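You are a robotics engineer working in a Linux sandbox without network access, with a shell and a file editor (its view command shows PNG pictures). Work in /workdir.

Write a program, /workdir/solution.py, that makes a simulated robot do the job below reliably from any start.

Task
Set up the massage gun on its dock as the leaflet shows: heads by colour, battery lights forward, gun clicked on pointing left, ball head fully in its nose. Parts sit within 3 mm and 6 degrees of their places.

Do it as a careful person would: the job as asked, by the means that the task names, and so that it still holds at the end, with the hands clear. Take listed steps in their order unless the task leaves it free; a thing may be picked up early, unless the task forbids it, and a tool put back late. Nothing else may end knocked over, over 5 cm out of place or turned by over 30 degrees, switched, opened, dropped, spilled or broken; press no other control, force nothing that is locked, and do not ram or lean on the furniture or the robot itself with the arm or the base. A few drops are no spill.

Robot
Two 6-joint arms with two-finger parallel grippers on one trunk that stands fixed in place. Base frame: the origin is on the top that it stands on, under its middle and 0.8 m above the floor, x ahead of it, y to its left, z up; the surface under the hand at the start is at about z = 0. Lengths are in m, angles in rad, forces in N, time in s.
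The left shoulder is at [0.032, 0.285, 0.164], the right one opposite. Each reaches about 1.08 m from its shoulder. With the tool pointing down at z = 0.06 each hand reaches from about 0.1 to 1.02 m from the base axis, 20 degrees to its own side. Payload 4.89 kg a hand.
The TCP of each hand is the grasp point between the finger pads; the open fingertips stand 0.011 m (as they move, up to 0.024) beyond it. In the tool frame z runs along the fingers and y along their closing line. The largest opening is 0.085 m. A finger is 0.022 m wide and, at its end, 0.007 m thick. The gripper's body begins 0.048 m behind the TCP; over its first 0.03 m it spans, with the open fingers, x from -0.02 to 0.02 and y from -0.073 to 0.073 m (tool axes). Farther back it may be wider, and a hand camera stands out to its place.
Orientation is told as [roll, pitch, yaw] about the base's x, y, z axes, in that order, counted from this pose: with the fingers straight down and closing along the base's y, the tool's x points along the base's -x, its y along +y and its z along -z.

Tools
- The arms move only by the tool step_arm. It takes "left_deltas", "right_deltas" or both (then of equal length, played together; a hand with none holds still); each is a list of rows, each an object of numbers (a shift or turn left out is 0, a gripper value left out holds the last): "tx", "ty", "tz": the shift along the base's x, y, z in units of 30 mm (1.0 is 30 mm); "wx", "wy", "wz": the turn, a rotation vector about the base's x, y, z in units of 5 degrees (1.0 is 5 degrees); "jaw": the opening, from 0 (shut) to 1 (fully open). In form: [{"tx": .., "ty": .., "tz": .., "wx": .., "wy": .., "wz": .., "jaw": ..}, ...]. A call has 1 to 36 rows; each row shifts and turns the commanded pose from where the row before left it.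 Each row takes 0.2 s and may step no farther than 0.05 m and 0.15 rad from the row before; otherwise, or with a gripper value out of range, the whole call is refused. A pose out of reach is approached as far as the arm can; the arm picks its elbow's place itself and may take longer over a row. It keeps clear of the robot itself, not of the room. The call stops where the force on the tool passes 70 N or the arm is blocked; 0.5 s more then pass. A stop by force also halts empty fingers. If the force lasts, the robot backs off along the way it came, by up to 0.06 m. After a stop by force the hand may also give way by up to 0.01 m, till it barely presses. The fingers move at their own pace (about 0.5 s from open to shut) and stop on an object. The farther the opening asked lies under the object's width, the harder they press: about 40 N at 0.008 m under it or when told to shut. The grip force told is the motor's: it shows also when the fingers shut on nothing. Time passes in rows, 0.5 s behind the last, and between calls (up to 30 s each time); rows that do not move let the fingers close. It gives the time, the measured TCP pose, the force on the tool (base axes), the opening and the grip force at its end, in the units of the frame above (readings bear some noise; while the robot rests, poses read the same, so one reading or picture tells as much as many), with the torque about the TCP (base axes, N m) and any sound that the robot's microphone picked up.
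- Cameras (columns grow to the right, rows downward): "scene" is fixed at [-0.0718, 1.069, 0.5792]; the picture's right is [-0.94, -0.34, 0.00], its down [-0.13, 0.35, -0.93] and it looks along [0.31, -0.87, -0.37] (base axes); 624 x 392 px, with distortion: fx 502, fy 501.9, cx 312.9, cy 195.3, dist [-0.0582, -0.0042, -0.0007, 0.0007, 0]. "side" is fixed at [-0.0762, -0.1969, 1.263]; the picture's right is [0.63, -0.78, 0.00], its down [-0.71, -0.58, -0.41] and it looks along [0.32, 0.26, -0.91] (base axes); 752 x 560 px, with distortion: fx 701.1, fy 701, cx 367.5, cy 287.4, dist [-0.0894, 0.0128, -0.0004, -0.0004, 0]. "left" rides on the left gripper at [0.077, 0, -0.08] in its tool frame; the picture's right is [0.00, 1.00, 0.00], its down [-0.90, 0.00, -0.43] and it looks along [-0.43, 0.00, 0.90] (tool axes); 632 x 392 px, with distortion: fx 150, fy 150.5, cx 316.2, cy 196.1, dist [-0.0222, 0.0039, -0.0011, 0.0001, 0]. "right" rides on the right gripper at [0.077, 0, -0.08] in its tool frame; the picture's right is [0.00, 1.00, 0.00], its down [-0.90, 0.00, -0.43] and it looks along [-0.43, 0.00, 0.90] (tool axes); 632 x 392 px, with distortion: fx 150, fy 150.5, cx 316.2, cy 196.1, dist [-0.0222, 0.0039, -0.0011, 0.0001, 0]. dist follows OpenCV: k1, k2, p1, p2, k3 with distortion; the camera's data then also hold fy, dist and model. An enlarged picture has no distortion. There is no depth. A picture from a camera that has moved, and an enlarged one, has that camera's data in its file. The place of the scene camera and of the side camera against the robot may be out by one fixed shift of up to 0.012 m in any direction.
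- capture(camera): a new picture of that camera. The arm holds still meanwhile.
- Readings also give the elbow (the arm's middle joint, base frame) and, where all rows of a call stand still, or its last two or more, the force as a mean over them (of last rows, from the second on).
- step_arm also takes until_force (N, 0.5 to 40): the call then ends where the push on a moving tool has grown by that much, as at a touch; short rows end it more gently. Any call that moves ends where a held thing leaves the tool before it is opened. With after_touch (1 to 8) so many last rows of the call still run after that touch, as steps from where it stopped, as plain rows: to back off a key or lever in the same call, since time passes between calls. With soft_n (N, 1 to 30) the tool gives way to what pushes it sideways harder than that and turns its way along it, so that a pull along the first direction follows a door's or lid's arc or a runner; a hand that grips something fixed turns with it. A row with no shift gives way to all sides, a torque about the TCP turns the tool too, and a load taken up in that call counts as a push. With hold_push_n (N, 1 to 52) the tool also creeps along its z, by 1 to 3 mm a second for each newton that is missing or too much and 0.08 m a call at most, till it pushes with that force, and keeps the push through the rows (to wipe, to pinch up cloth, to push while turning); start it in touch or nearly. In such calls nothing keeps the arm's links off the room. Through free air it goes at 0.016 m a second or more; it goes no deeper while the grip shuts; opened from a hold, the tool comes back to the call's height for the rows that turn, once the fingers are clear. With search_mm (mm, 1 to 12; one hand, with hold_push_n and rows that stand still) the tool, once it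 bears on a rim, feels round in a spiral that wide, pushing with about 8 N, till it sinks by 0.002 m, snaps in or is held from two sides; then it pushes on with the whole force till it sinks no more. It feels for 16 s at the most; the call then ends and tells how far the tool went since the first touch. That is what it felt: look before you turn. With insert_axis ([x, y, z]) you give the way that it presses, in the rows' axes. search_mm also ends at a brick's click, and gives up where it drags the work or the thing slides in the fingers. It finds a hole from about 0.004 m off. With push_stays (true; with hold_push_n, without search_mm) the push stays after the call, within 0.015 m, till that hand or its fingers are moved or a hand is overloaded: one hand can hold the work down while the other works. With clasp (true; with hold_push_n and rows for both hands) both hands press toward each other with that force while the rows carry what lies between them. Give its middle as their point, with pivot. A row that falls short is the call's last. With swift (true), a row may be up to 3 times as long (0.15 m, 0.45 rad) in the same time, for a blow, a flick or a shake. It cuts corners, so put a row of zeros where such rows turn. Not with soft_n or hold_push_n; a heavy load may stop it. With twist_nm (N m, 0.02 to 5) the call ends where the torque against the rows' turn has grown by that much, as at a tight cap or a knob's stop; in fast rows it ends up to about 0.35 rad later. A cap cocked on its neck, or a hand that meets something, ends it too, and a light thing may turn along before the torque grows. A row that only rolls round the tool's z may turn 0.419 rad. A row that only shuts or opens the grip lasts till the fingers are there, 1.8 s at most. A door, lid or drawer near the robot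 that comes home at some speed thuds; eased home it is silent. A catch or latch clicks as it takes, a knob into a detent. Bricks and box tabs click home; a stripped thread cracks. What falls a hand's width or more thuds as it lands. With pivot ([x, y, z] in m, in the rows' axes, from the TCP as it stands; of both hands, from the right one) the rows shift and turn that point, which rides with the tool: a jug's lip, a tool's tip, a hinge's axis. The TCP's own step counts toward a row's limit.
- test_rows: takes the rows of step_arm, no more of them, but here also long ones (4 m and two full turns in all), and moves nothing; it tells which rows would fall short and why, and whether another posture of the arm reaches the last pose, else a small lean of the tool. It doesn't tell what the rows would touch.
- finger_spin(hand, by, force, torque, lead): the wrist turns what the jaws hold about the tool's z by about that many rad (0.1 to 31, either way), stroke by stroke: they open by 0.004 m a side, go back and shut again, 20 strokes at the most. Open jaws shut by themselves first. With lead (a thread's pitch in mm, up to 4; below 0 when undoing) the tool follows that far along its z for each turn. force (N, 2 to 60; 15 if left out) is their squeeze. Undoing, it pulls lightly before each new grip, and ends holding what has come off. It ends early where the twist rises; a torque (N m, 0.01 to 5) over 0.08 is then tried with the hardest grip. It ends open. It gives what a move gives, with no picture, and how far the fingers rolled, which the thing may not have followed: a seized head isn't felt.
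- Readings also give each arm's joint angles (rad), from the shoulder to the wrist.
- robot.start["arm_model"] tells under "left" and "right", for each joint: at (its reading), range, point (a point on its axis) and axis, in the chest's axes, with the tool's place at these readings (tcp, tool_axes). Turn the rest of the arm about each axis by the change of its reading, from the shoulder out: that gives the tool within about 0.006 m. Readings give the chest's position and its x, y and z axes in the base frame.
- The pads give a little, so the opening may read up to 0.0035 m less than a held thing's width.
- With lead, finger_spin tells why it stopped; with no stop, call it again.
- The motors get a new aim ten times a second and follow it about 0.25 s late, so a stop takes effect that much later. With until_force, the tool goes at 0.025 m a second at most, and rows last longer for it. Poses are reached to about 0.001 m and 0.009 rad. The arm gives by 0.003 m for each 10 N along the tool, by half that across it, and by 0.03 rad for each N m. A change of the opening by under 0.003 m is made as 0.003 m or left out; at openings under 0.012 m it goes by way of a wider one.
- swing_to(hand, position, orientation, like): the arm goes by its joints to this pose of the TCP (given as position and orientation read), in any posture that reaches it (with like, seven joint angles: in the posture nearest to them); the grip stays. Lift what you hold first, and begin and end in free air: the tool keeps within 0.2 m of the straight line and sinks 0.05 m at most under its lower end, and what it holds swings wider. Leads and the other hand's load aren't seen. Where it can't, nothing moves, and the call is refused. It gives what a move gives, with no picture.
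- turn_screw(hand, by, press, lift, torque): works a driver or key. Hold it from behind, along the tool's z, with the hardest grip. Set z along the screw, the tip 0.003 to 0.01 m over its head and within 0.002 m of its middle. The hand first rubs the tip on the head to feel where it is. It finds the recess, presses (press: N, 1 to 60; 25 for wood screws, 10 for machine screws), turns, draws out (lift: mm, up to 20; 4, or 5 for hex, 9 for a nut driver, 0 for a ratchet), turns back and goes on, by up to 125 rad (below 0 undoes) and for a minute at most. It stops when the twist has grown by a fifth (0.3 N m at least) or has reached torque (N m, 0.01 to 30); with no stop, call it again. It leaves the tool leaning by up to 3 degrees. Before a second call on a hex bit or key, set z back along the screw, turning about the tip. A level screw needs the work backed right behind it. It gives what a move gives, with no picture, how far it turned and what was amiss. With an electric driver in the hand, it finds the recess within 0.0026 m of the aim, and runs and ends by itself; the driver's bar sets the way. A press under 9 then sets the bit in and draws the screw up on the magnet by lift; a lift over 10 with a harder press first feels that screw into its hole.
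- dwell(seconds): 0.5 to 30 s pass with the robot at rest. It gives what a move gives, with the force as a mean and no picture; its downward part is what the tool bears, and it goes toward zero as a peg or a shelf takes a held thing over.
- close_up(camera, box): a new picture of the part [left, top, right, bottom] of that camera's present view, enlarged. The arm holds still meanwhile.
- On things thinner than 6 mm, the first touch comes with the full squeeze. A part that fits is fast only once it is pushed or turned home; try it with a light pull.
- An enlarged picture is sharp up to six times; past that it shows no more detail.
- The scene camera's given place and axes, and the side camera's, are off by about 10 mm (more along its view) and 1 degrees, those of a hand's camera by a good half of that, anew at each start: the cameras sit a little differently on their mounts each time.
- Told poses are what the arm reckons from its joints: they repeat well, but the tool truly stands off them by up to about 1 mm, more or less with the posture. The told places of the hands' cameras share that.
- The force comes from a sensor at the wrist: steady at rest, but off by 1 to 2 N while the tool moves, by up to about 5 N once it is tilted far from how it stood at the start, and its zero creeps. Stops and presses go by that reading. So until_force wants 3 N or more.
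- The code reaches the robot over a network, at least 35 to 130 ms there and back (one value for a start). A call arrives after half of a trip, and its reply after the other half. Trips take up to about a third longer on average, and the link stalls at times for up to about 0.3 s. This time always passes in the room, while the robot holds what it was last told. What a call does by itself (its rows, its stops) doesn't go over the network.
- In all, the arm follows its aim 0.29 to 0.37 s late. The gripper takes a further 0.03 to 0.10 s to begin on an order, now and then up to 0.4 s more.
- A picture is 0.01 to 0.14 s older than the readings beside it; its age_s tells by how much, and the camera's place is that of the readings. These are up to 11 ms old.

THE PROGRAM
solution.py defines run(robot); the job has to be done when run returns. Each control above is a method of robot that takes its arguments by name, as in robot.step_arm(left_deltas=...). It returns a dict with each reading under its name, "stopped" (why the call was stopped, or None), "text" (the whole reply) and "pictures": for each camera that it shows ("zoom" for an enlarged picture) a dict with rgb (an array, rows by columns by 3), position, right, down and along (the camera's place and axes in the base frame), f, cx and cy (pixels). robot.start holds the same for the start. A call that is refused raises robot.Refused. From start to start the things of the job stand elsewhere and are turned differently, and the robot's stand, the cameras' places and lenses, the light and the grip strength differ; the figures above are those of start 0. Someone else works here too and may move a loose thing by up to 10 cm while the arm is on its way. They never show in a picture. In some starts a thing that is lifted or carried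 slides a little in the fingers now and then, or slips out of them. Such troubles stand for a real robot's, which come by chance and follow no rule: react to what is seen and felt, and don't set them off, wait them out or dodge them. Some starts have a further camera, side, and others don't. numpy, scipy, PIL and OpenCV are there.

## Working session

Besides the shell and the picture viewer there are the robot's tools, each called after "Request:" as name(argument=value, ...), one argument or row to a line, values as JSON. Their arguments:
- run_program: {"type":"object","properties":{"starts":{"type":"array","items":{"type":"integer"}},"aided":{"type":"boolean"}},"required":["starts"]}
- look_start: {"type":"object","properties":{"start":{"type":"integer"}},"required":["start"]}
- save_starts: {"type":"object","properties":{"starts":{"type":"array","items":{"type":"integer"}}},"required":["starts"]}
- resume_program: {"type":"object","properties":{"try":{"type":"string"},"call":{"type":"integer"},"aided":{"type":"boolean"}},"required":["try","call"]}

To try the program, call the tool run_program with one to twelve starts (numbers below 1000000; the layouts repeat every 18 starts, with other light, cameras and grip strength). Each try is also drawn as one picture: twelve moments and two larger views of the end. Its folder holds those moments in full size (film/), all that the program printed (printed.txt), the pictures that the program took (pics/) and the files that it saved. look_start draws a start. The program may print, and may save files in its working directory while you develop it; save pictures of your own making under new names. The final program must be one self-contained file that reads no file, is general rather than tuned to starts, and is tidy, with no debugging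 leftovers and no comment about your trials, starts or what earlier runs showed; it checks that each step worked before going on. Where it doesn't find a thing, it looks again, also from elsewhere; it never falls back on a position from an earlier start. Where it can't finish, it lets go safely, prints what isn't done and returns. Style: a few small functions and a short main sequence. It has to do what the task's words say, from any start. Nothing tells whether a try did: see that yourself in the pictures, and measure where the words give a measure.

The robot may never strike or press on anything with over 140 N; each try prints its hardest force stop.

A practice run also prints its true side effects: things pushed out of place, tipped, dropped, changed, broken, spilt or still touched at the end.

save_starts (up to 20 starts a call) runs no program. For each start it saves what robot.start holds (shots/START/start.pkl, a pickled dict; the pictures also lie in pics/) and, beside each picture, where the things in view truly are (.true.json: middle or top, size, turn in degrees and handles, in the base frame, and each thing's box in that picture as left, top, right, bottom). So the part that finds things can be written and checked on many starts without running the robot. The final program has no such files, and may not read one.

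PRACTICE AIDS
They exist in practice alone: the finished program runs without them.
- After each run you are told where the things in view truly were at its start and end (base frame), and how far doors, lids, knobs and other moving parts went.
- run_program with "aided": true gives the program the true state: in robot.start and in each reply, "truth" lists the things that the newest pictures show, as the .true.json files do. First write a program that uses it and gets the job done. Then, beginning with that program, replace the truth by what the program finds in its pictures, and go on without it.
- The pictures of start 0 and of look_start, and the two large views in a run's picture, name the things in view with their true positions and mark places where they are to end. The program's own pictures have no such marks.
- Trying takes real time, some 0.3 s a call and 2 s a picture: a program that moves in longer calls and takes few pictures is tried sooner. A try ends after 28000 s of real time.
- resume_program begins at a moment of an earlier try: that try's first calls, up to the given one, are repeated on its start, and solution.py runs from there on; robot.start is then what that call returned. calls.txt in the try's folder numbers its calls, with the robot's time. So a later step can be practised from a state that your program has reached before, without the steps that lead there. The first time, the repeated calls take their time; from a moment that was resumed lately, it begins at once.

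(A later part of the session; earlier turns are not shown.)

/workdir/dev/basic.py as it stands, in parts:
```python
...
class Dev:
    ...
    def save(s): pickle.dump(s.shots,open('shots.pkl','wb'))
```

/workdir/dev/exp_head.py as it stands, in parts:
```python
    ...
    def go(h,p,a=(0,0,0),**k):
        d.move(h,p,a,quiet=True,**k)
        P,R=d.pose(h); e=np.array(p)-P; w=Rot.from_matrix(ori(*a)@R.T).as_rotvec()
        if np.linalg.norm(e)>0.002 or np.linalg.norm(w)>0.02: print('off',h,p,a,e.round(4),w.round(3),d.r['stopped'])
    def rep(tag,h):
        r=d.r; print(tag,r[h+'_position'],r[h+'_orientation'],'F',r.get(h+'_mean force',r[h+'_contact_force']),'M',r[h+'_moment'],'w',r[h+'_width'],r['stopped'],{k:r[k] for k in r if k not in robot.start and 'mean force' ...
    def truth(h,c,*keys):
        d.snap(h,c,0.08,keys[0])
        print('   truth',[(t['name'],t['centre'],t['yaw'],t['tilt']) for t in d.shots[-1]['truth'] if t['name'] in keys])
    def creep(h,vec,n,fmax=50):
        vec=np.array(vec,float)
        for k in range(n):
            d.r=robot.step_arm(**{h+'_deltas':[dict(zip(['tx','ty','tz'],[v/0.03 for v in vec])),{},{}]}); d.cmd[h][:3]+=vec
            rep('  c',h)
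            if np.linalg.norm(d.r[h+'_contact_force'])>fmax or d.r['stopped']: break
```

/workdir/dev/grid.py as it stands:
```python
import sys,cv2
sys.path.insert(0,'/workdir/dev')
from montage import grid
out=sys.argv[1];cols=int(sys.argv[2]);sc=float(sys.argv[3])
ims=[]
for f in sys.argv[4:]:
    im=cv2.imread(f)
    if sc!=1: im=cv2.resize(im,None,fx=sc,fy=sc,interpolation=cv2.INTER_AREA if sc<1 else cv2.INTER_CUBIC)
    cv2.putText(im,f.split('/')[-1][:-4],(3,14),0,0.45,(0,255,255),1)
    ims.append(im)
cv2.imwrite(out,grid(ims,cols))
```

Request:
resume_program(
  try="runs/009_start4",
  call=72,
  aided=true,
)

```text
start 4: the program ran to its end; ended at 172 s after 46 calls; force stops 0; side effects: mg ball is still touched; picture: runs/010_start4/film.png
truly, at the start (base frame, m): flat massage head middle [0.395, -0.028, 0.037], turned -90.0 degrees; bullet massage head middle [0.395, 0.138, 0.047], turned -90.0 degrees; fork massage head middle [0.395, -0.138, 0.047], turned -90.0 degrees; wedge massage head middle [0.395, 0.082, 0.046], turned -90.0 degrees; cushion massage head middle [0.395, -0.083, 0.041], turned -90.0 degrees; spiked massage head middle [0.395, 0.027, 0.041], turned -90.0 degrees; battery pack middle [0.448, 0.267, 0.059], turned -1.0 degrees; ball massage head middle [0.25, 0.231, 0.029], turned -90.0 degrees; massage gun middle [0.278, -0.232, 0.053], turned 0.0 degrees; mat spray trigger middle [0.41, -0.369, 0.18], turned to -0.0 degrees (shut 0.0, open 20.0); foam roller middle [0.58, -0.41, 0.165], turned 0.0 degrees; mat spray middle [0.44, -0.365, 0.112], turned 8.0 degrees; massage gun leaflet middle [0.568, 0.0, 0.133], turned -90.0 degrees; sponge middle [0.325, -0.375, 0.016]; add key middle [0.231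, -0.355, 0.059], slid to -0.0 (shut 0.0, open 0.002); start key middle [0.231, -0.395, 0.059], slid to -0.0 (shut 0.0, open 0.002)
truly, at the end (base frame, m): flat massage head middle [0.294, 0.012, 0.049], turned -90.0 degrees; bullet massage head middle [0.395, 0.137, 0.047], turned -90.0 degrees; fork massage head middle [0.395, -0.138, 0.047], turned -90.0 degrees; wedge massage head middle [0.395, 0.082, 0.046], turned -90.0 degrees; cushion massage head middle [0.395, -0.083, 0.041], turned -90.0 degrees; spiked massage head middle [0.395, 0.027, 0.041], turned -90.0 degrees; battery pack middle [0.265, 0.087, 0.065], turned -90.0 degrees; ball massage head middle [0.266, 0.205, 0.161], turned -163.0 degrees; massage gun middle [0.265, 0.099, 0.141], turned -90.0 degrees; yoga block middle [0.315, 0.435, 0.038], turned -9.0 degrees; charging dock middle [0.265, 0.0, 0.026], turned -90.0 degrees; massage gun work board middle [0.32, 0.0, 0.016], turned -90.0 degrees; mat spray trigger middle [0.41, -0.369, 0.18], turned to -0.0 degrees (shut 0.0, open 20.0); foam roller middle [0.58, -0.41, 0.165], turned 0.0 degrees; stretch strap middle [0.381, -0.549, 0.019], its own corners [[0.218, -0.515, 0.002], [0.411, -0.57, 0.001], [0.411, -0.57, 0.041], [0.218, -0.475, 0.002]], 21% lying open; massage ball middle [0.532, -0.622, 0.038], turned 0.0 degrees
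truly, parts that move: mat spray trigger turns from 0 (shut) to 20 (open) degrees: -0 at the start, -0 to -0 on the way, -0 at the end; add key slides from 0 (shut) to 2 (open) mm: -0 at the start, -0 to -0 on the way, -0 at the end; start key slides from 0 (shut) to 2 (open) mm: -0 at the start, -0 to -0 on the way, -0 at the end; middle bench drawer slides from 0 (shut) to 360 (open) mm: 0 at the start, 0 to 0 on the way, 0 at the end; clear key slides from 0 (shut) to 2 (open) mm: -0 at the start, -0 to -0 on the way, -0 at the end
e head', [0.25, 0.231, 0.029], -91.0, 90), ('massage gun', [0.266, 0.1, 0.141], -90.0, 0), ('charging dock', [0.265, 0.0, 0.026], -90.0, 0)]
  c [0.266, 0.0889, 0.1683] [0.007, 0.012, -1.569] F [-0.77, -1.0, 32.76] M [0.05, -0.06, 0.01] w 0.0476 None {} []
  c [0.2659, 0.0889, 0.1683] [0.009, 0.012, -1.569] F [-0.5, -0.18, 25.95] M [0.09, -0.13, 0.01] w 0.0476 None {} []
  c [0.2661, 0.0889, 0.1683] [0.007, 0.012, -1.569] F [-0.7, 0.51, 19.09] M [0.22, -0.17, 0.01] w 0.0476 None {} []
  c [0.2661, 0.0887, 0.1683] [0.007, 0.012, -1.569] F [-0.17, 1.63, 11.85] M [0.3, -0.16, 0.02] w 0.0476 None {} []
  c [0.2661, 0.0886, 0.1684] [0.007, 0.014, -1.567] F [0.53, 2.93, 4.84] M [0.34, -0.25, 0.04] w 0.0476 None {} []
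  c [0.266, 0.0882, 0.1684] [0.007, 0.014, -1.569] F [1.13, 3.82, -0.49] M [0.34, -0.33, -0.01] w 0.0476 None {} []
  c [0.2654, 0.0878, 0.169] [0.004, 0.016, -1.569] F [0.5, 3.94, -6.51] M [0.56, -0.29, -0.02] w 0.0476 None {} []
  c [0.2654, 0.0884, 0.1727] [0.004, 0.01, -1.569] F [0.36, 2.68, -6.31] M [0.37, -0.19, -0.03] w 0.0476 None {} []
   truth [('battery pack', [0.265, 0.087, 0.069], -90.0, 0), ('ball massage head', [0.25, 0.231, 0.029], -90.0, 90), ('massage gun', [0.265, 0.099, 0.145], -90.0, 0), ('charging dock', [0.265, 0.0, 0.026], -90.0, 0)]
  c [0.2651, 0.0879, 0.1702] [0.005, 0.014, -1.569] F [0.82, 3.6, -4.14] M [0.45, -0.21, -0.02] w 0.0476 None {} []
  c [0.2653, 0.0877, 0.1685] [0.002, 0.014, -1.569] F [0.29, 4.28, -2.41] M [0.3, -0.15, -0.02] w 0.0476 None {} []
  c [0.2656, 0.0884, 0.1683] [0.004, 0.009, -1.569] F [-0.85, 1.12, 4.91] M [0.19, -0.12, -0.01] w 0.0476 None {} []
off right [0.265 0.088 0.165] (-90, 0, 0) [-0.0005 -0.0002 -0.0032] [-0.009  0.004 -0.002] None
   truth [('battery pack', [0.265, 0.087, 0.065], -90.0, 0), ('ball massage head', [0.25, 0.231, 0.029], -90.0, 90), ('massage gun', [0.265, 0.099, 0.141], -90.0, 0), ('charging dock', [0.265, 0.0, 0.026], -90.0, 0)]
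grip [0.2504, 0.2452, 0.0394] [0.0, 0.0, -1.569] F [-0.37, -0.11, 0.53] M [0.05, -0.01, -0.01] w 0.0357 None {} []
   truth [('battery pack', [0.265, 0.087, 0.065], -90.0, 0), ('ball massage head', [0.251, 0.231, 0.161], -162.0, 89), ('massage gun', [0.265, 0.099, 0.141], -90.0, 0), ('charging dock', [0.265, 0.0, 0.026], -90.0, 0)]
   truth [('battery pack', [0.265, 0.087, 0.065], -90.0, 0), ('ball massage head', [0.266, 0.205, 0.161], -163.0, 89), ('massage gun', [0.265, 0.099, 0.141], -90.0, 0), ('charging dock', [0.265, 0.0, 0.026], -90.0, 0)]
```

```bash
cd /workdir && cut -c1-190 runs/010_start4/printed.txt | head -22; tail -4 runs/010_start4/calls.txt
```

```text
  c [0.2658, 0.0872, 0.1875] [0.0, 0.0, -1.569] F [-0.42, 0.23, -3.17] M [-0.04, -0.04, 0.01] w 0.0476 None {} []
  c [0.2655, 0.0872, 0.1855] [0.0, 0.0, -1.569] F [-0.42, 0.17, -2.94] M [-0.04, -0.05, 0.01] w 0.0476 None {} []
  c [0.2656, 0.0873, 0.1837] [0.0, 0.002, -1.569] F [-0.33, 0.32, -2.63] M [0.03, -0.08, 0.0] w 0.0476 None {} []
  c [0.2657, 0.0874, 0.1818] [0.0, 0.0, -1.569] F [-0.21, 0.52, -3.3] M [-0.02, -0.06, 0.0] w 0.0476 None {} []
  c [0.2657, 0.0875, 0.1799] [0.0, 0.0, -1.569] F [-0.15, 0.26, -3.19] M [0.02, -0.05, 0.01] w 0.0476 None {} []
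  c [0.2658, 0.0875, 0.178] [0.0, 0.0, -1.569] F [-0.24, 0.48, -3.33] M [-0.01, -0.07, 0.02] w 0.0476 None {} []
  c [0.2657, 0.0874, 0.1755] [0.0, 0.0, -1.569] F [-0.23, 0.25, -3.52] M [0.0, -0.05, 0.01] w 0.0476 None {} []
  c [0.2658, 0.0876, 0.1736] [0.0, 0.0, -1.569] F [-0.12, 0.14, -3.44] M [0.07, -0.02, 0.0] w 0.0476 None {} []
  c [0.2657, 0.0878, 0.1714] [0.0, 0.0, -1.569] F [-0.25, 0.11, -3.45] M [0.03, -0.07, 0.02] w 0.0476 None {} []
  c [0.2657, 0.0879, 0.1698] [0.002, 0.0, -1.569] F [-0.13, 0.39, -2.66] M [0.05, -0.09, 0.01] w 0.0476 None {} []
  c [0.2658, 0.088, 0.1697] [0.002, 0.0, -1.569] F [-0.26, 0.17, 2.22] M [-0.01, 0.0, 0.01] w 0.0476 None {} []
  c [0.2654, 0.088, 0.1697] [0.003, 0.0, -1.569] F [0.67, 0.4, 7.2] M [-0.05, -0.04, 0.02] w 0.0476 None {} []
  c [0.2659, 0.0878, 0.1696] [0.0, 0.002, -1.569] F [-1.09, 0.67, 11.97] M [-0.07, 0.03, 0.02] w 0.0476 None {} []
  c [0.2658, 0.0881, 0.1695] [0.002, 0.002, -1.569] F [0.24, -0.62, 16.42] M [-0.17, 0.04, 0.01] w 0.0476 None {} []
  c [0.266, 0.0879, 0.1695] [0.002, 0.003, -1.569] F [-0.28, 0.26, 20.51] M [-0.23, 0.09, 0.02] w 0.0476 None {} []
  c [0.2663, 0.0881, 0.1694] [0.002, 0.003, -1.569] F [-0.73, -0.85, 24.93] M [-0.14, 0.27, 0.02] w 0.0476 None {} []
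  c [0.2665, 0.0883, 0.1694] [0.002, 0.005, -1.569] F [-1.55, -0.64, 27.84] M [-0.17, 0.2, 0.02] w 0.0476 None {} []
  c [0.2663, 0.0886, 0.1685] [0.0, 0.005, -1.569] F [-2.99, -1.63, 32.15] M [-0.11, 0.16, -0.01] w 0.0476 None {'heard': 'snap'} ['heard: snap']
  c [0.2663, 0.0889, 0.1684] [0.001, 0.007, -1.569] F [-3.0, -2.12, 35.03] M [-0.12, 0.2, -0.01] w 0.0476 None {} []
  c [0.2662, 0.089, 0.1683] [0.005, 0.011, -1.569] F [-3.33, -2.41, 39.46] M [-0.05, 0.06, -0.01] w 0.0476 None {} []
   truth [('battery pack', [0.266, 0.088, 0.065], -90.0, 0), ('ball massage head', [0.25, 0.231, 0.029], -91.0, 90), ('massage gun', [0.266, 0.1, 0.141], -90.0, 0), ('charging dock', [0.265,
  c [0.266, 0.0889, 0.1683] [0.007, 0.012, -1.569] F [-0.77, -1.0, 32.76] M [0.05, -0.06, 0.01] w 0.0476 None {} []
115 170.0 s step_arm
116 170.2 s close_up
117 171.3 s step_arm
118 171.4 s close_up
```

```bash
cd /workdir
cat > dev/exp3.py <<'E'
    h='left'; G=('massage gun','battery pack','charging dock','ball massage head')
    d.cmd[h][:3]=[0.265,0.22,0.172]
    go(h,[0.265,0.2145,0.172],(-90,0,0))
    for k in range(6):
        creep(h,[0,-0.002,0],4,40)
        truth(h,[0.265,0.12,0.12],*G)
        if np.linalg.norm(d.r[h+'_contact_force'])>40: break
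    creep(h,[0,0.003,0],6,70)
    truth(h,[0.265,0.12,0.12],*G)
    d.save()
E
cat dev/basic.py dev/exp_head.py dev/exp3.py > solution.py
```

```text
(no output)
```

Request:
resume_program(
  try="runs/010_start4",
  call=117,
  aided=true,
)

```text
start 4: the program ran to its end; ended at 213 s after 38 calls; force stops 0; side effects: mg ball is still touched; picture: runs/011_start4/film.png
truly, at the start (base frame, m): flat massage head middle [0.395, -0.028, 0.037], turned -90.0 degrees; bullet massage head middle [0.395, 0.138, 0.047], turned -90.0 degrees; fork massage head middle [0.395, -0.138, 0.047], turned -90.0 degrees; wedge massage head middle [0.395, 0.082, 0.046], turned -90.0 degrees; cushion massage head middle [0.395, -0.083, 0.041], turned -90.0 degrees; spiked massage head middle [0.395, 0.027, 0.041], turned -90.0 degrees; battery pack middle [0.448, 0.267, 0.059], turned -1.0 degrees; ball massage head middle [0.25, 0.231, 0.029], turned -90.0 degrees; massage gun middle [0.278, -0.232, 0.053], turned 0.0 degrees; mat spray trigger middle [0.41, -0.369, 0.18], turned to -0.0 degrees (shut 0.0, open 20.0); foam roller middle [0.58, -0.41, 0.165], turned 0.0 degrees; mat spray middle [0.44, -0.365, 0.112], turned 8.0 degrees; massage gun leaflet middle [0.568, 0.0, 0.133], turned -90.0 degrees; sponge middle [0.325, -0.375, 0.016]; add key middle [0.231, -0.355, 0.059], slid to -0.0 (shut 0.0, open 0.002); start key middle [0.231, -0.395, 0.059], slid to -0.0 (shut 0.0, open 0.002)
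truly, at the end (base frame, m): flat massage head middle [0.295, -0.002, 0.049], turned -90.0 degrees; bullet massage head middle [0.395, 0.137, 0.047], turned -90.0 degrees; fork massage head middle [0.395, -0.138, 0.047], turned -90.0 degrees; wedge massage head middle [0.395, 0.082, 0.046], turned -90.0 degrees; cushion massage head middle [0.395, -0.083, 0.041], turned -90.0 degrees; spiked massage head middle [0.395, 0.027, 0.041], turned -90.0 degrees; battery pack middle [0.265, 0.074, 0.065], turned -90.0 degrees; ball massage head middle [0.266, 0.171, 0.161], turned 176.0 degrees; massage gun middle [0.265, 0.086, 0.141], turned -90.0 degrees; charging dock middle [0.266, -0.014, 0.026], turned -90.0 degrees; massage gun work board middle [0.32, -0.001, 0.016], turned -90.0 degrees; yoga block middle [0.315, 0.435, 0.038], turned -9.0 degrees; mat spray trigger middle [0.41, -0.369, 0.18], turned to -0.0 degrees (shut 0.0, open 20.0); foam roller middle [0.58, -0.41, 0.165], turned 0.0 degrees; stretch strap middle [0.381, -0.549, 0.019], its own corners [[0.218, -0.515, 0.002], [0.411, -0.57, 0.001], [0.411, -0.57, 0.041], [0.218, -0.475, 0.002]], 21% lying open; massage ball middle [0.532, -0.622, 0.038], turned 0.0 degrees
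truly, parts that move: mat spray trigger turns from 0 (shut) to 20 (open) degrees: -0 at the start, -0 to -0 on the way, -0 at the end; add key slides from 0 (shut) to 2 (open) mm: -0 at the start, -0 to -0 on the way, -0 at the end; start key slides from 0 (shut) to 2 (open) mm: -0 at the start, -0 to -0 on the way, -0 at the end; middle bench drawer slides from 0 (shut) to 360 (open) mm: 0 at the start, 0 to 0 on the way, 0 at the end
h [('battery pack', [0.265, 0.085, 0.066], -90.0, 3), ('ball massage head', [0.266, 0.171, 0.165], 155.0, 91), ('massage gun', [0.266, 0.093, 0.142], -90.0, 3), ('charging dock', [0.265, -0.001, 0.026], -90.0, 0)]
  c [0.2664, 0.1844, 0.175] [0.003, 0.01, -1.569] F [-1.73, 15.6, 10.25] M [0.1, 0.03, -0.05] w 0.0357 None {} []
  c [0.2663, 0.1836, 0.1757] [0.005, 0.014, -1.569] F [-1.43, 20.69, 13.38] M [0.17, 0.04, -0.05] w 0.0357 None {} []
  c [0.2669, 0.1823, 0.176] [0.005, 0.014, -1.569] F [-1.67, 22.75, 15.74] M [0.23, 0.1, -0.06] w 0.0357 None {} []
  c [0.2665, 0.1801, 0.1762] [0.005, 0.014, -1.569] F [-1.11, 22.27, 14.83] M [0.33, 0.07, -0.06] w 0.0357 None {} []
   truth [('battery pack', [0.266, 0.082, 0.066], -90.0, 4), ('ball massage head', [0.267, 0.166, 0.166], 175.0, 90), ('massage gun', [0.266, 0.089, 0.143], -90.0, 4), ('charging dock', [0.265, -0.004, 0.026], -90.0, 0)]
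  c [0.2662, 0.1768, 0.1757] [0.005, 0.011, -1.567] F [-0.19, 17.37, 12.62] M [0.16, -0.04, -0.01] w 0.0357 None {} []
  c [0.2663, 0.1746, 0.1754] [0.003, 0.01, -1.569] F [-1.05, 16.69, 11.24] M [0.17, -0.05, -0.04] w 0.0357 None {} []
  c [0.2663, 0.1726, 0.1754] [0.003, 0.01, -1.569] F [-0.87, 15.93, 10.88] M [0.19, -0.08, -0.02] w 0.0357 None {} []
  c [0.2662, 0.1709, 0.1755] [0.003, 0.01, -1.569] F [-0.46, 16.39, 11.02] M [0.14, 0.03, -0.02] w 0.0357 None {} []
   truth [('battery pack', [0.266, 0.072, 0.066], -90.0, 3), ('ball massage head', [0.267, 0.157, 0.166], 166.0, 91), ('massage gun', [0.266, 0.079, 0.143], -90.0, 3), ('charging dock', [0.266, -0.014, 0.026], -90.0, 0)]
  c [0.2662, 0.1716, 0.1747] [0.004, 0.004, -1.569] F [-0.72, 9.65, 9.23] M [0.11, -0.09, -0.02] w 0.0357 None {} []
  c [0.2662, 0.1734, 0.1732] [0.002, 0.0, -1.569] F [-0.21, 3.4, 4.69] M [0.03, -0.01, 0.0] w 0.0357 None {} []
  c [0.2654, 0.176, 0.1714] [0.002, 0.0, -1.569] F [0.06, 1.18, 1.24] M [0.04, -0.07, 0.01] w 0.0357 None {} []
  c [0.2657, 0.1786, 0.1705] [0.0, 0.003, -1.569] F [-0.89, -1.03, -2.0] M [0.2, -0.16, -0.01] w 0.0357 None {} []
  c [0.2653, 0.182, 0.1713] [0.0, 0.002, -1.569] F [-0.17, -1.25, -1.76] M [0.19, -0.01, -0.02] w 0.0357 None {} []
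  c [0.2654, 0.185, 0.1713] [0.002, 0.0, -1.569] F [0.1, -0.19, -0.34] M [0.08, 0.01, -0.01] w 0.0357 None {} []
   truth [('battery pack', [0.265, 0.074, 0.065], -90.0, 0), ('ball massage head', [0.266, 0.171, 0.161], 176.0, 90), ('massage gun', [0.265, 0.086, 0.141], -90.0, 0), ('charging dock', [0.266, -0.014, 0.026], -90.0, 0)]
```

```bash
cd /workdir && cut -c1-220 runs/011_start4/printed.txt | head -22
```

```text
  c [0.266, 0.2127, 0.1709] [0.0, 0.0, -1.569] F [-0.32, 0.31, -0.83] M [-0.07, -0.03, -0.02] w 0.0357 None {} []
  c [0.2657, 0.2108, 0.1717] [0.0, 0.0, -1.569] F [0.02, -0.24, -1.05] M [0.04, -0.01, -0.02] w 0.0357 None {} []
  c [0.2654, 0.2087, 0.1714] [0.0, 0.0, -1.569] F [0.11, 0.18, -0.58] M [0.0, 0.01, -0.02] w 0.0357 None {} []
  c [0.2654, 0.2065, 0.1714] [0.0, 0.0, -1.569] F [-0.16, -0.06, -0.5] M [0.06, -0.03, 0.0] w 0.0357 None {} []
   truth [('battery pack', [0.265, 0.087, 0.065], -90.0, 0), ('ball massage head', [0.266, 0.192, 0.161], -162.0, 89), ('massage gun', [0.265, 0.099, 0.141], -90.0, 0), ('charging dock', [0.265, 0.0, 0.026], -90.0, 0)]
  c [0.2648, 0.2049, 0.1713] [0.0, 0.0, -1.569] F [-0.25, -0.11, -0.27] M [0.06, -0.02, -0.01] w 0.0357 None {} []
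  c [0.2659, 0.2032, 0.1711] [0.0, 0.0, -1.569] F [-0.55, 0.09, -0.27] M [-0.01, -0.02, -0.02] w 0.0357 None {} []
  c [0.2656, 0.2009, 0.1709] [0.0, 0.0, -1.569] F [0.39, -0.23, -0.28] M [0.07, 0.07, -0.01] w 0.0357 None {} []
  c [0.2653, 0.1987, 0.1709] [0.0, 0.0, -1.569] F [-0.35, -0.17, -0.42] M [0.04, -0.04, -0.01] w 0.0357 None {} []
   truth [('battery pack', [0.265, 0.087, 0.065], -90.0, 0), ('ball massage head', [0.266, 0.184, 0.161], -161.0, 89), ('massage gun', [0.265, 0.099, 0.141], -90.0, 0), ('charging dock', [0.265, 0.0, 0.026], -90.0, 0)]
  c [0.2655, 0.1962, 0.171] [0.0, 0.0, -1.569] F [-0.13, 0.04, -0.74] M [-0.05, 0.03, 0.0] w 0.0357 None {} []
  c [0.2658, 0.1952, 0.171] [0.0, 0.0, -1.569] F [-0.11, 0.04, -0.31] M [0.02, 0.03, -0.02] w 0.0357 None {} []
  c [0.2656, 0.1927, 0.171] [0.0, 0.0, -1.569] F [-0.24, 0.06, 0.0] M [-0.02, 0.0, 0.0] w 0.0357 None {} []
  c [0.2655, 0.191, 0.1712] [0.0, 0.0, -1.569] F [0.05, 1.01, 0.22] M [-0.01, 0.06, -0.01] w 0.0357 None {} []
   truth [('battery pack', [0.265, 0.087, 0.065], -90.0, 0), ('ball massage head', [0.266, 0.177, 0.161], -169.0, 90), ('massage gun', [0.265, 0.099, 0.141], -90.0, 0), ('charging dock', [0.265, 0.0, 0.026], -90.0, 0)]
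  c [0.2656, 0.1894, 0.1721] [0.002, 0.0, -1.569] F [-0.45, 3.62, 2.13] M [0.02, 0.04, -0.03] w 0.0357 None {} []
  c [0.2659, 0.188, 0.1733] [0.002, 0.0, -1.569] F [-0.99, 5.36, 4.89] M [-0.09, 0.0, -0.03] w 0.0357 None {} []
  c [0.2664, 0.186, 0.1742] [0.002, 0.003, -1.569] F [-1.86, 7.41, 5.82] M [0.0, 0.0, -0.03] w 0.0357 None {} []
  c [0.2662, 0.1853, 0.1747] [0.003, 0.008, -1.569] F [-2.05, 11.8, 9.6] M [0.17, 0.02, -0.05] w 0.0357 None {} []
   truth [('battery pack', [0.265, 0.085, 0.066], -90.0, 3), ('ball massage head', [0.266, 0.171, 0.165], 155.0, 91), ('massage gun', [0.266, 0.093, 0.142], -90.0, 3), ('charging dock', [0.265, -0.001, 0.026], -90.0, 0)]
  c [0.2664, 0.1844, 0.175] [0.003, 0.01, -1.569] F [-1.73, 15.6, 10.25] M [0.1, 0.03, -0.05] w 0.0357 None {} []
  c [0.2663, 0.1836, 0.1757] [0.005, 0.014, -1.569] F [-1.43, 20.69, 13.38] M [0.17, 0.04, -0.05] w 0.0357 None {} []
```

```bash
cd /workdir && cat > dev/exp3.py <<'E'
    G=('massage gun','battery pack','charging dock','ball massage head')
    h='right'
    go(h,[0.35,-0.3,0.32],(0,0,0),jaw=0.8); go(h,[0.265,-0.05,0.28],(90,25,0)); go(h,[0.265,0.04,0.22],(90,25,0)); go(h,[0.265,0.065,0.167],(90,25,0)); go(h,[0.265,0.065,0.167],(90,25,0),jaw=0.3); rep('hold',h)
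    h='left'
    d.cmd[h][:3]=[0.265,0.22,0.172]
    go(h,[0.265,0.2145,0.172],(-90,0,0)); go(h,[0.265,0.196,0.172],(-90,0,0))
    for k in range(4):
        creep(h,[0,-0.002,0],4,45); rep('     other','right')
        truth(h,[0.265,0.12,0.12],*G)
        if np.linalg.norm(d.r[h+'_contact_force'])>45: break
    creep(h,[0,0.004,0],9,70)
    truth(h,[0.265,0.12,0.12],*G)
    d.save()
E
cat dev/basic.py dev/exp_head.py dev/exp3.py > solution.py
```

```text
(no output)
```

Request:
resume_program(
  try="runs/010_start4",
  call=117,
  aided=true,
)

```text
start 4: the program ran to its end; ended at 218 s after 37 calls; force stops 0; side effects: mg gun is still touched; mg ball is still touched; picture: runs/012_start4/film.png
truly, at the start (base frame, m): flat massage head middle [0.395, -0.028, 0.037], turned -90.0 degrees; bullet massage head middle [0.395, 0.138, 0.047], turned -90.0 degrees; fork massage head middle [0.395, -0.138, 0.047], turned -90.0 degrees; wedge massage head middle [0.395, 0.082, 0.046], turned -90.0 degrees; cushion massage head middle [0.395, -0.083, 0.041], turned -90.0 degrees; spiked massage head middle [0.395, 0.027, 0.041], turned -90.0 degrees; battery pack middle [0.448, 0.267, 0.059], turned -1.0 degrees; ball massage head middle [0.25, 0.231, 0.029], turned -90.0 degrees; massage gun middle [0.278, -0.232, 0.053], turned 0.0 degrees; mat spray trigger middle [0.41, -0.369, 0.18], turned to -0.0 degrees (shut 0.0, open 20.0); foam roller middle [0.58, -0.41, 0.165], turned 0.0 degrees; mat spray middle [0.44, -0.365, 0.112], turned 8.0 degrees; massage gun leaflet middle [0.568, 0.0, 0.133], turned -90.0 degrees; sponge middle [0.325, -0.375, 0.016]; add key middle [0.231, -0.355, 0.059], slid to -0.0 (shut 0.0, open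 0.002); start key middle [0.231, -0.395, 0.059], slid to -0.0 (shut 0.0, open 0.002)
truly, at the end (base frame, m): flat massage head middle [0.295, 0.01, 0.049], turned -90.0 degrees; bullet massage head middle [0.395, 0.137, 0.047], turned -90.0 degrees; fork massage head middle [0.395, -0.138, 0.047], turned -90.0 degrees; wedge massage head middle [0.395, 0.082, 0.046], turned -90.0 degrees; cushion massage head middle [0.395, -0.083, 0.041], turned -90.0 degrees; spiked massage head middle [0.395, 0.027, 0.041], turned -90.0 degrees; battery pack middle [0.266, 0.086, 0.065], turned -90.0 degrees; ball massage head middle [0.266, 0.195, 0.163], turned -127.0 degrees; massage gun middle [0.266, 0.098, 0.141], turned -90.0 degrees; charging dock middle [0.265, -0.002, 0.026], turned -90.0 degrees; massage gun work board middle [0.32, -0.001, 0.016], turned -90.0 degrees; yoga block middle [0.315, 0.435, 0.038], turned -9.0 degrees; massage gun leaflet middle [0.568, 0.0, 0.133], turned -90.0 degrees; middle bench drawer middle [0.15, 0.0, -0.131], slid to 0.0 (shut 0.0, open 0.36); yoga block middle [0.572, 0.438, 0.038], turned 84.0 degrees; add key middle [0.231, -0.355, 0.059], slid to -0.0 (shut 0.0, open 0.002)
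truly, parts that move: mat spray trigger turns from 0 (shut) to 20 (open) degrees: -0 at the start, -0 to -0 on the way, -0 at the end; add key slides from 0 (shut) to 2 (open) mm: -0 at the start, -0 to -0 on the way, -0 at the end; start key slides from 0 (shut) to 2 (open) mm: -0 at the start, -0 to -0 on the way, -0 at the end; middle bench drawer slides from 0 (shut) to 360 (open) mm: 0 at the start, 0 to 0 on the way, 0 at the end
026, -1.574] F [-1.45, 39.92, 12.16] M [0.34, -0.02, -0.01] w 0.0357 None {} []
     other [0.2662, 0.0587, 0.1665] [0.0, -0.441, 1.569] F [-0.66, -22.98, 3.09] M [0.15, -0.2, -0.06] w 0.0476 None {} []
   truth [('battery pack', [0.266, 0.085, 0.066], -90.0, 2), ('ball massage head', [0.266, 0.171, 0.165], -131.0, 88), ('massage gun', [0.266, 0.094, 0.142], -90.0, 2), ('charging dock', [0.265, -0.001, 0.026], -90.0, 0)]
  c [0.2664, 0.1797, 0.1741] [0.004, 0.026, -1.574] F [-1.38, 40.04, 11.19] M [0.46, 0.01, -0.02] w 0.0357 None {} []
  c [0.2661, 0.1784, 0.1739] [0.004, 0.026, -1.572] F [-0.95, 39.82, 10.72] M [0.43, -0.07, -0.01] w 0.0357 None {} []
  c [0.2661, 0.1764, 0.1738] [0.004, 0.026, -1.572] F [-0.94, 40.63, 9.32] M [0.44, -0.11, -0.01] w 0.0357 None {} []
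  c [0.2661, 0.1744, 0.1734] [0.004, 0.026, -1.572] F [-0.72, 41.15, 9.21] M [0.33, -0.07, -0.02] w 0.0357 None {} []
     other [0.266, 0.0572, 0.1664] [0.0, -0.44, 1.57] F [-0.92, -28.04, 3.61] M [0.13, -0.2, 0.01] w 0.0476 None {} []
   truth [('battery pack', [0.266, 0.084, 0.066], -90.0, 3), ('ball massage head', [0.266, 0.169, 0.166], -127.0, 87), ('massage gun', [0.266, 0.092, 0.142], -90.0, 3), ('charging dock', [0.265, -0.002, 0.026], -90.0, 0)]
  c [0.266, 0.1753, 0.1726] [0.004, 0.019, -1.573] F [0.22, 29.92, 5.04] M [0.22, 0.03, 0.03] w 0.0357 None {} []
  c [0.2658, 0.1768, 0.1715] [0.004, 0.012, -1.573] F [0.76, 17.74, 1.5] M [0.29, -0.09, 0.08] w 0.0357 None {} []
  c [0.2658, 0.1783, 0.1708] [0.002, 0.005, -1.573] F [1.22, 8.37, -1.6] M [0.16, 0.03, 0.08] w 0.0357 None {} []
  c [0.2655, 0.1806, 0.1704] [0.001, 0.002, -1.574] F [0.07, 0.22, -2.68] M [0.17, -0.06, 0.0] w 0.0357 None {} []
  c [0.265, 0.1838, 0.1711] [0.001, 0.002, -1.576] F [-0.03, -1.38, -2.13] M [0.16, -0.03, -0.01] w 0.0357 None {} []
  c [0.2655, 0.188, 0.1708] [0.001, 0.0, -1.576] F [0.14, -0.91, -0.81] M [0.13, -0.01, -0.01] w 0.0357 None {} []
  c [0.2658, 0.1927, 0.1708] [0.001, 0.0, -1.576] F [-0.39, -0.76, -0.47] M [0.14, -0.08, -0.01] w 0.0357 None {} []
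  c [0.2656, 0.1964, 0.1714] [0.001, 0.0, -1.576] F [0.16, -0.71, -0.83] M [0.11, 0.0, -0.01] w 0.0357 None {} []
  c [0.2653, 0.2002, 0.1712] [0.001, 0.0, -1.576] F [-0.38, -0.98, -0.79] M [0.17, -0.05, -0.02] w 0.0357 None {} []
   truth [('battery pack', [0.266, 0.086, 0.065], -90.0, 0), ('ball massage head', [0.266, 0.195, 0.163], -127.0, 87), ('massage gun', [0.266, 0.098, 0.141], -90.0, 0), ('charging dock', [0.265, -0.002, 0.026], -90.0, 0)]
```

```bash
cd /workdir && cut -c1-200 runs/012_start4/printed.txt | head -24
```

```text
hold [0.2657, 0.0647, 0.1666] [0.0, -0.442, 1.572] F [-1.37, 0.77, 2.11] M [-0.12, -0.14, -0.01] w 0.0476 None {} []
  c [0.2654, 0.1942, 0.1711] [0.0, 0.0, -1.569] F [0.32, -0.51, -0.56] M [0.09, 0.02, -0.01] w 0.0357 None {} []
  c [0.2654, 0.1917, 0.1709] [0.0, 0.0, -1.569] F [0.04, 0.4, 0.1] M [-0.04, 0.05, -0.01] w 0.0357 None {} []
  c [0.2659, 0.1912, 0.171] [0.0, 0.0, -1.569] F [-0.31, 3.6, 0.35] M [-0.06, 0.03, -0.01] w 0.0357 None {} []
  c [0.2657, 0.1905, 0.1713] [0.002, 0.005, -1.567] F [-1.27, 9.02, 1.26] M [0.08, -0.08, 0.04] w 0.0357 None {} []
     other [0.2658, 0.0636, 0.1665] [0.002, -0.447, 1.569] F [-0.01, -3.35, 1.89] M [0.19, -0.07, -0.08] w 0.0476 None {} []
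   truth [('battery pack', [0.265, 0.087, 0.065], -90.0, 0), ('ball massage head', [0.266, 0.176, 0.161], -170.0, 90), ('massage gun', [0.266, 0.098, 0.141], -90.0, 0), ('charging dock', [0.265, 0.0, 
  c [0.2658, 0.1899, 0.1719] [0.002, 0.01, -1.567] F [-1.53, 14.9, 2.48] M [0.11, -0.04, 0.03] w 0.0357 None {} []
  c [0.2663, 0.1893, 0.1724] [0.002, 0.014, -1.567] F [-2.32, 19.51, 4.78] M [0.11, -0.01, 0.01] w 0.0357 None {} []
  c [0.2661, 0.1883, 0.1729] [0.002, 0.018, -1.567] F [-2.1, 23.69, 4.99] M [0.24, -0.02, 0.0] w 0.0357 None {} []
  c [0.2658, 0.1875, 0.1735] [0.004, 0.021, -1.567] F [-1.34, 29.57, 7.7] M [0.3, -0.06, 0.02] w 0.0357 None {} []
     other [0.2661, 0.0608, 0.1663] [0.0, -0.448, 1.57] F [-0.96, -14.17, 2.59] M [0.26, -0.2, -0.06] w 0.0476 None {} []
   truth [('battery pack', [0.265, 0.086, 0.065], -90.0, 2), ('ball massage head', [0.266, 0.173, 0.163], -143.0, 89), ('massage gun', [0.266, 0.096, 0.142], -90.0, 2), ('charging dock', [0.265, -0.00
  c [0.266, 0.1864, 0.1743] [0.004, 0.023, -1.571] F [-1.39, 33.94, 9.87] M [0.37, -0.01, 0.07] w 0.0357 None {} []
  c [0.2665, 0.1857, 0.1748] [0.004, 0.025, -1.573] F [-2.76, 37.42, 11.3] M [0.41, -0.08, 0.0] w 0.0357 None {} []
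  c [0.2665, 0.1834, 0.1747] [0.004, 0.026, -1.574] F [-1.81, 39.61, 11.92] M [0.41, -0.05, -0.02] w 0.0357 None {} []
  c [0.2666, 0.1819, 0.1743] [0.004, 0.026, -1.574] F [-1.45, 39.92, 12.16] M [0.34, -0.02, -0.01] w 0.0357 None {} []
     other [0.2662, 0.0587, 0.1665] [0.0, -0.441, 1.569] F [-0.66, -22.98, 3.09] M [0.15, -0.2, -0.06] w 0.0476 None {} []
   truth [('battery pack', [0.266, 0.085, 0.066], -90.0, 2), ('ball massage head', [0.266, 0.171, 0.165], -131.0, 88), ('massage gun', [0.266, 0.094, 0.142], -90.0, 2), ('charging dock', [0.265, -0.00
  c [0.2664, 0.1797, 0.1741] [0.004, 0.026, -1.574] F [-1.38, 40.04, 11.19] M [0.46, 0.01, -0.02] w 0.0357 None {} []
  c [0.2661, 0.1784, 0.1739] [0.004, 0.026, -1.572] F [-0.95, 39.82, 10.72] M [0.43, -0.07, -0.01] w 0.0357 None {} []
  c [0.2661, 0.1764, 0.1738] [0.004, 0.026, -1.572] F [-0.94, 40.63, 9.32] M [0.44, -0.11, -0.01] w 0.0357 None {} []
  c [0.2661, 0.1744, 0.1734] [0.004, 0.026, -1.572] F [-0.72, 41.15, 9.21] M [0.33, -0.07, -0.02] w 0.0357 None {} []
     other [0.266, 0.0572, 0.1664] [0.0, -0.44, 1.57] F [-0.92, -28.04, 3.61] M [0.13, -0.2, 0.01] w 0.0476 None {} []
```

```bash
cd /workdir && ls runs/002_start4/pics runs/003_start15/* runs/005_start4/pics | head -60
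```

```text
runs/002_start4/pics:
000_left.json
000_left.png
000_right.json
000_right.png
000_scene.json
000_scene.png
000_side.json
000_side.png
001_zoom.json
001_zoom.png
002_zoom.json
002_zoom.png
003_zoom.json
003_zoom.png
004_zoom.json
004_zoom.png
005_zoom.json
005_zoom.png
006_zoom.json
006_zoom.png
007_zoom.json
007_zoom.png
008_zoom.json
008_zoom.png
009_zoom.json
009_zoom.png
010_zoom.json
010_zoom.png

runs/003_start15/pics:
000_left.json
000_left.png
000_right.json
000_right.png
000_scene.json
000_scene.png
000_side.json
000_side.png

runs/005_start4/pics:
000_left.json
000_left.png
000_right.json
000_right.png
000_scene.json
000_scene.png
000_side.json
000_side.png
005_zoom.json
005_zoom.png
008_zoom.json
008_zoom.png
010_zoom.json
010_zoom.png
013_zoom.json
013_zoom.png
015_zoom.json
015_zoom.png
018_zoom.json
```

```bash
cd /workdir && python3 dev/grid.py view/a.png 3 1 runs/002_start4/pics/00[1-9]_zoom.png
```

```text
(no output)
```

View /workdir/view/a.png

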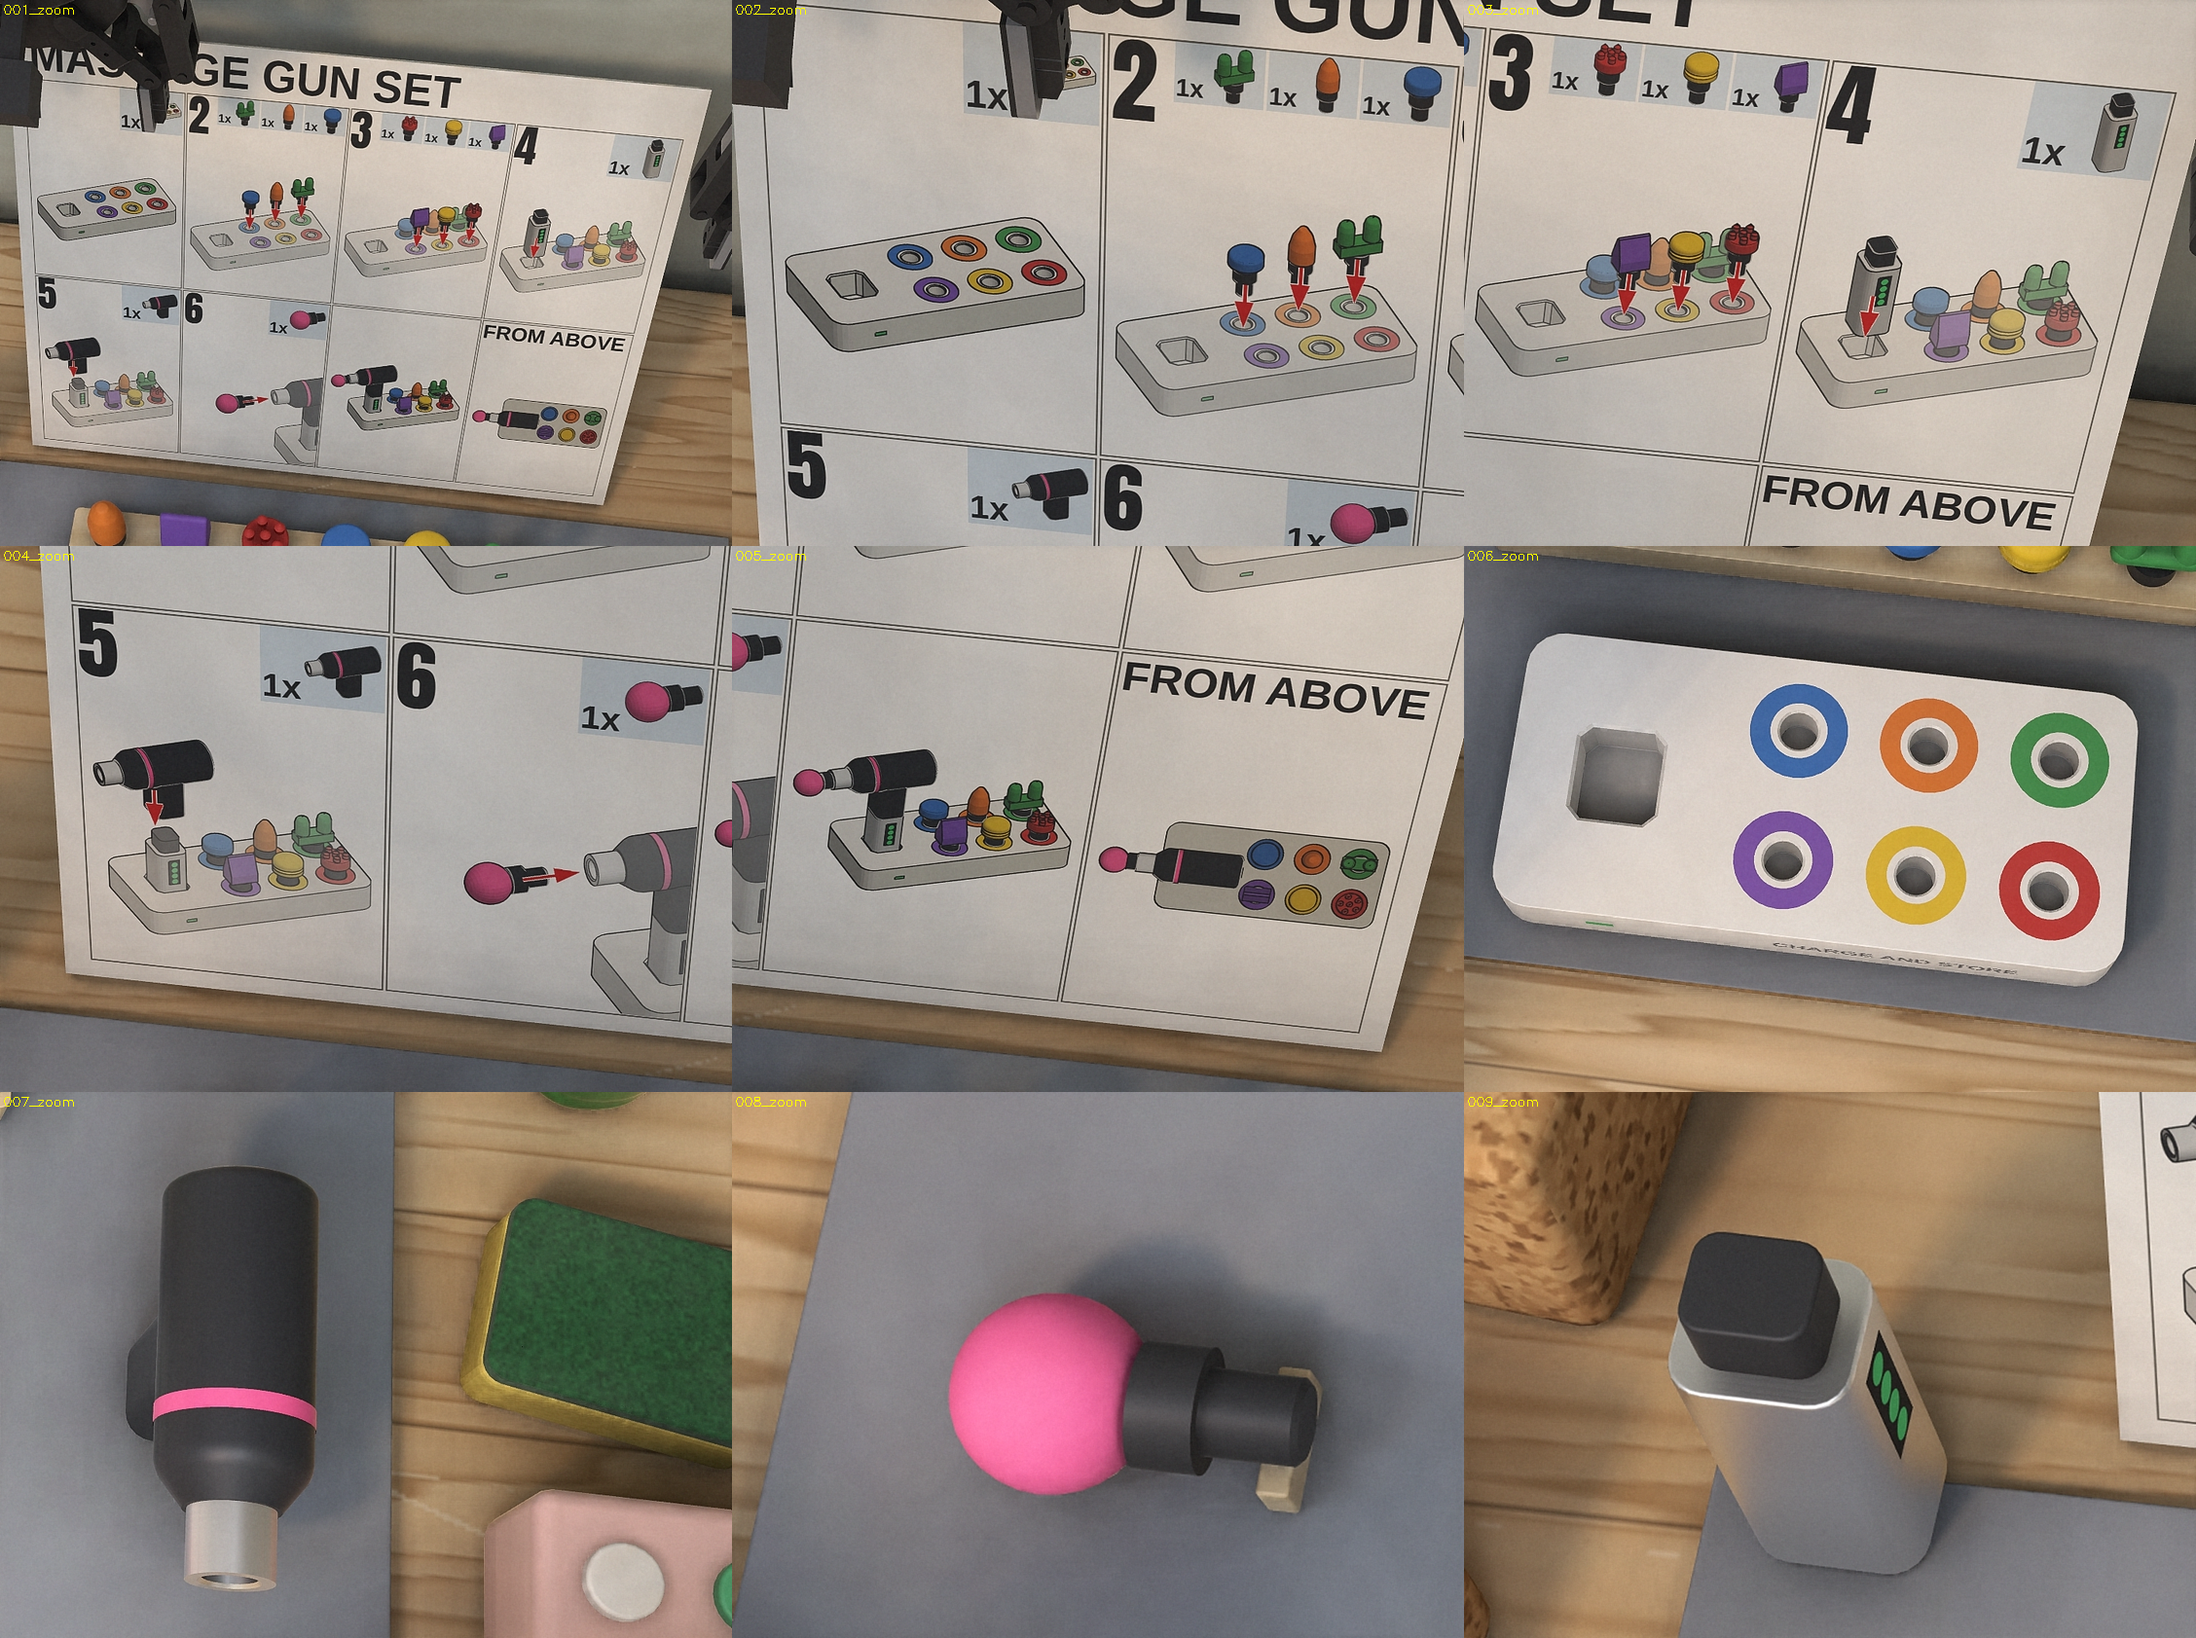

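```bash
cd /workdir
python3 - <<'E'
import pickle,numpy as np
for s in (0,5):
    st=pickle.load(open(f'/workdir/shots/{s}/start.pkl','rb'))
    if s==0:
        print([k for k in st])
        for h in('left','right'):
            m=st['arm_model'][h]
            print(h,{k:m[k] for k in m if k!='joints'})
            for j in m['joints']: print('  ',j)
    print(st['left_joint angles'],st['left_position'],st['left_elbow'])
E
```

```text
['stopped', 'text', 'clock', 'left_position', 'left_orientation', 'left_contact_force', 'left_moment', 'left_width', 'left_gripper_force', 'left_joint angles', 'left_elbow', 'right_position', 'right_orientation', 'right_contact_force', 'right_moment', 'right_width', 'right_gripper_force', 'right_joint angles', 'right_elbow', 'chest position', 'chest axes', 'pictures', 'arm_model']
left {'at': [0.20281, 0.03526, 0.0, 1.57324, 1.60797, 1.57132, 0.20228], 'range': [[-2.96706, 2.96706], [-1.65806, 1.95477], [0.0, 0.0], [0.03491, 2.86234], [-1.15192, 4.76475], [-2.96706, 2.96706], [-3.05433, 3.05433]], 'point': [[0.06, 0.42, 0.0], [0.0322, 0.2848, 0.0], [0.0322, 0.2848, 0.0], [0.0733, 0.4101, 0.4248], [0.457, 0.3313, 0.41], [0.4314, 0.2069, 0.41], [0.5293, 0.1868, 0.3099]], 'axis': [[0.0, 0.0, -1.0], [0.2013, 0.9795, 0.0], [0.0, 0.0, 0.0], [0.2013, 0.9795, 0.0], [-0.2013, -0.9795, 0.0], [0.9795, -0.2013, -0.0006], [0.0004, -0.0007, 1.0]], 'slides': [False, False, False, False, False, False, False], 'tcp': [0.5292, 0.1869, 0.1679], 'tool_axes': [[-1.0, 0.0004, 0.0004], [0.0004, 1.0, 0.0007], [-0.0004, 0.0007, -1.0]]}Traceback (most recent call last):
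  File "<stdin>", line 9, in <module>
KeyError: 'joints'
```

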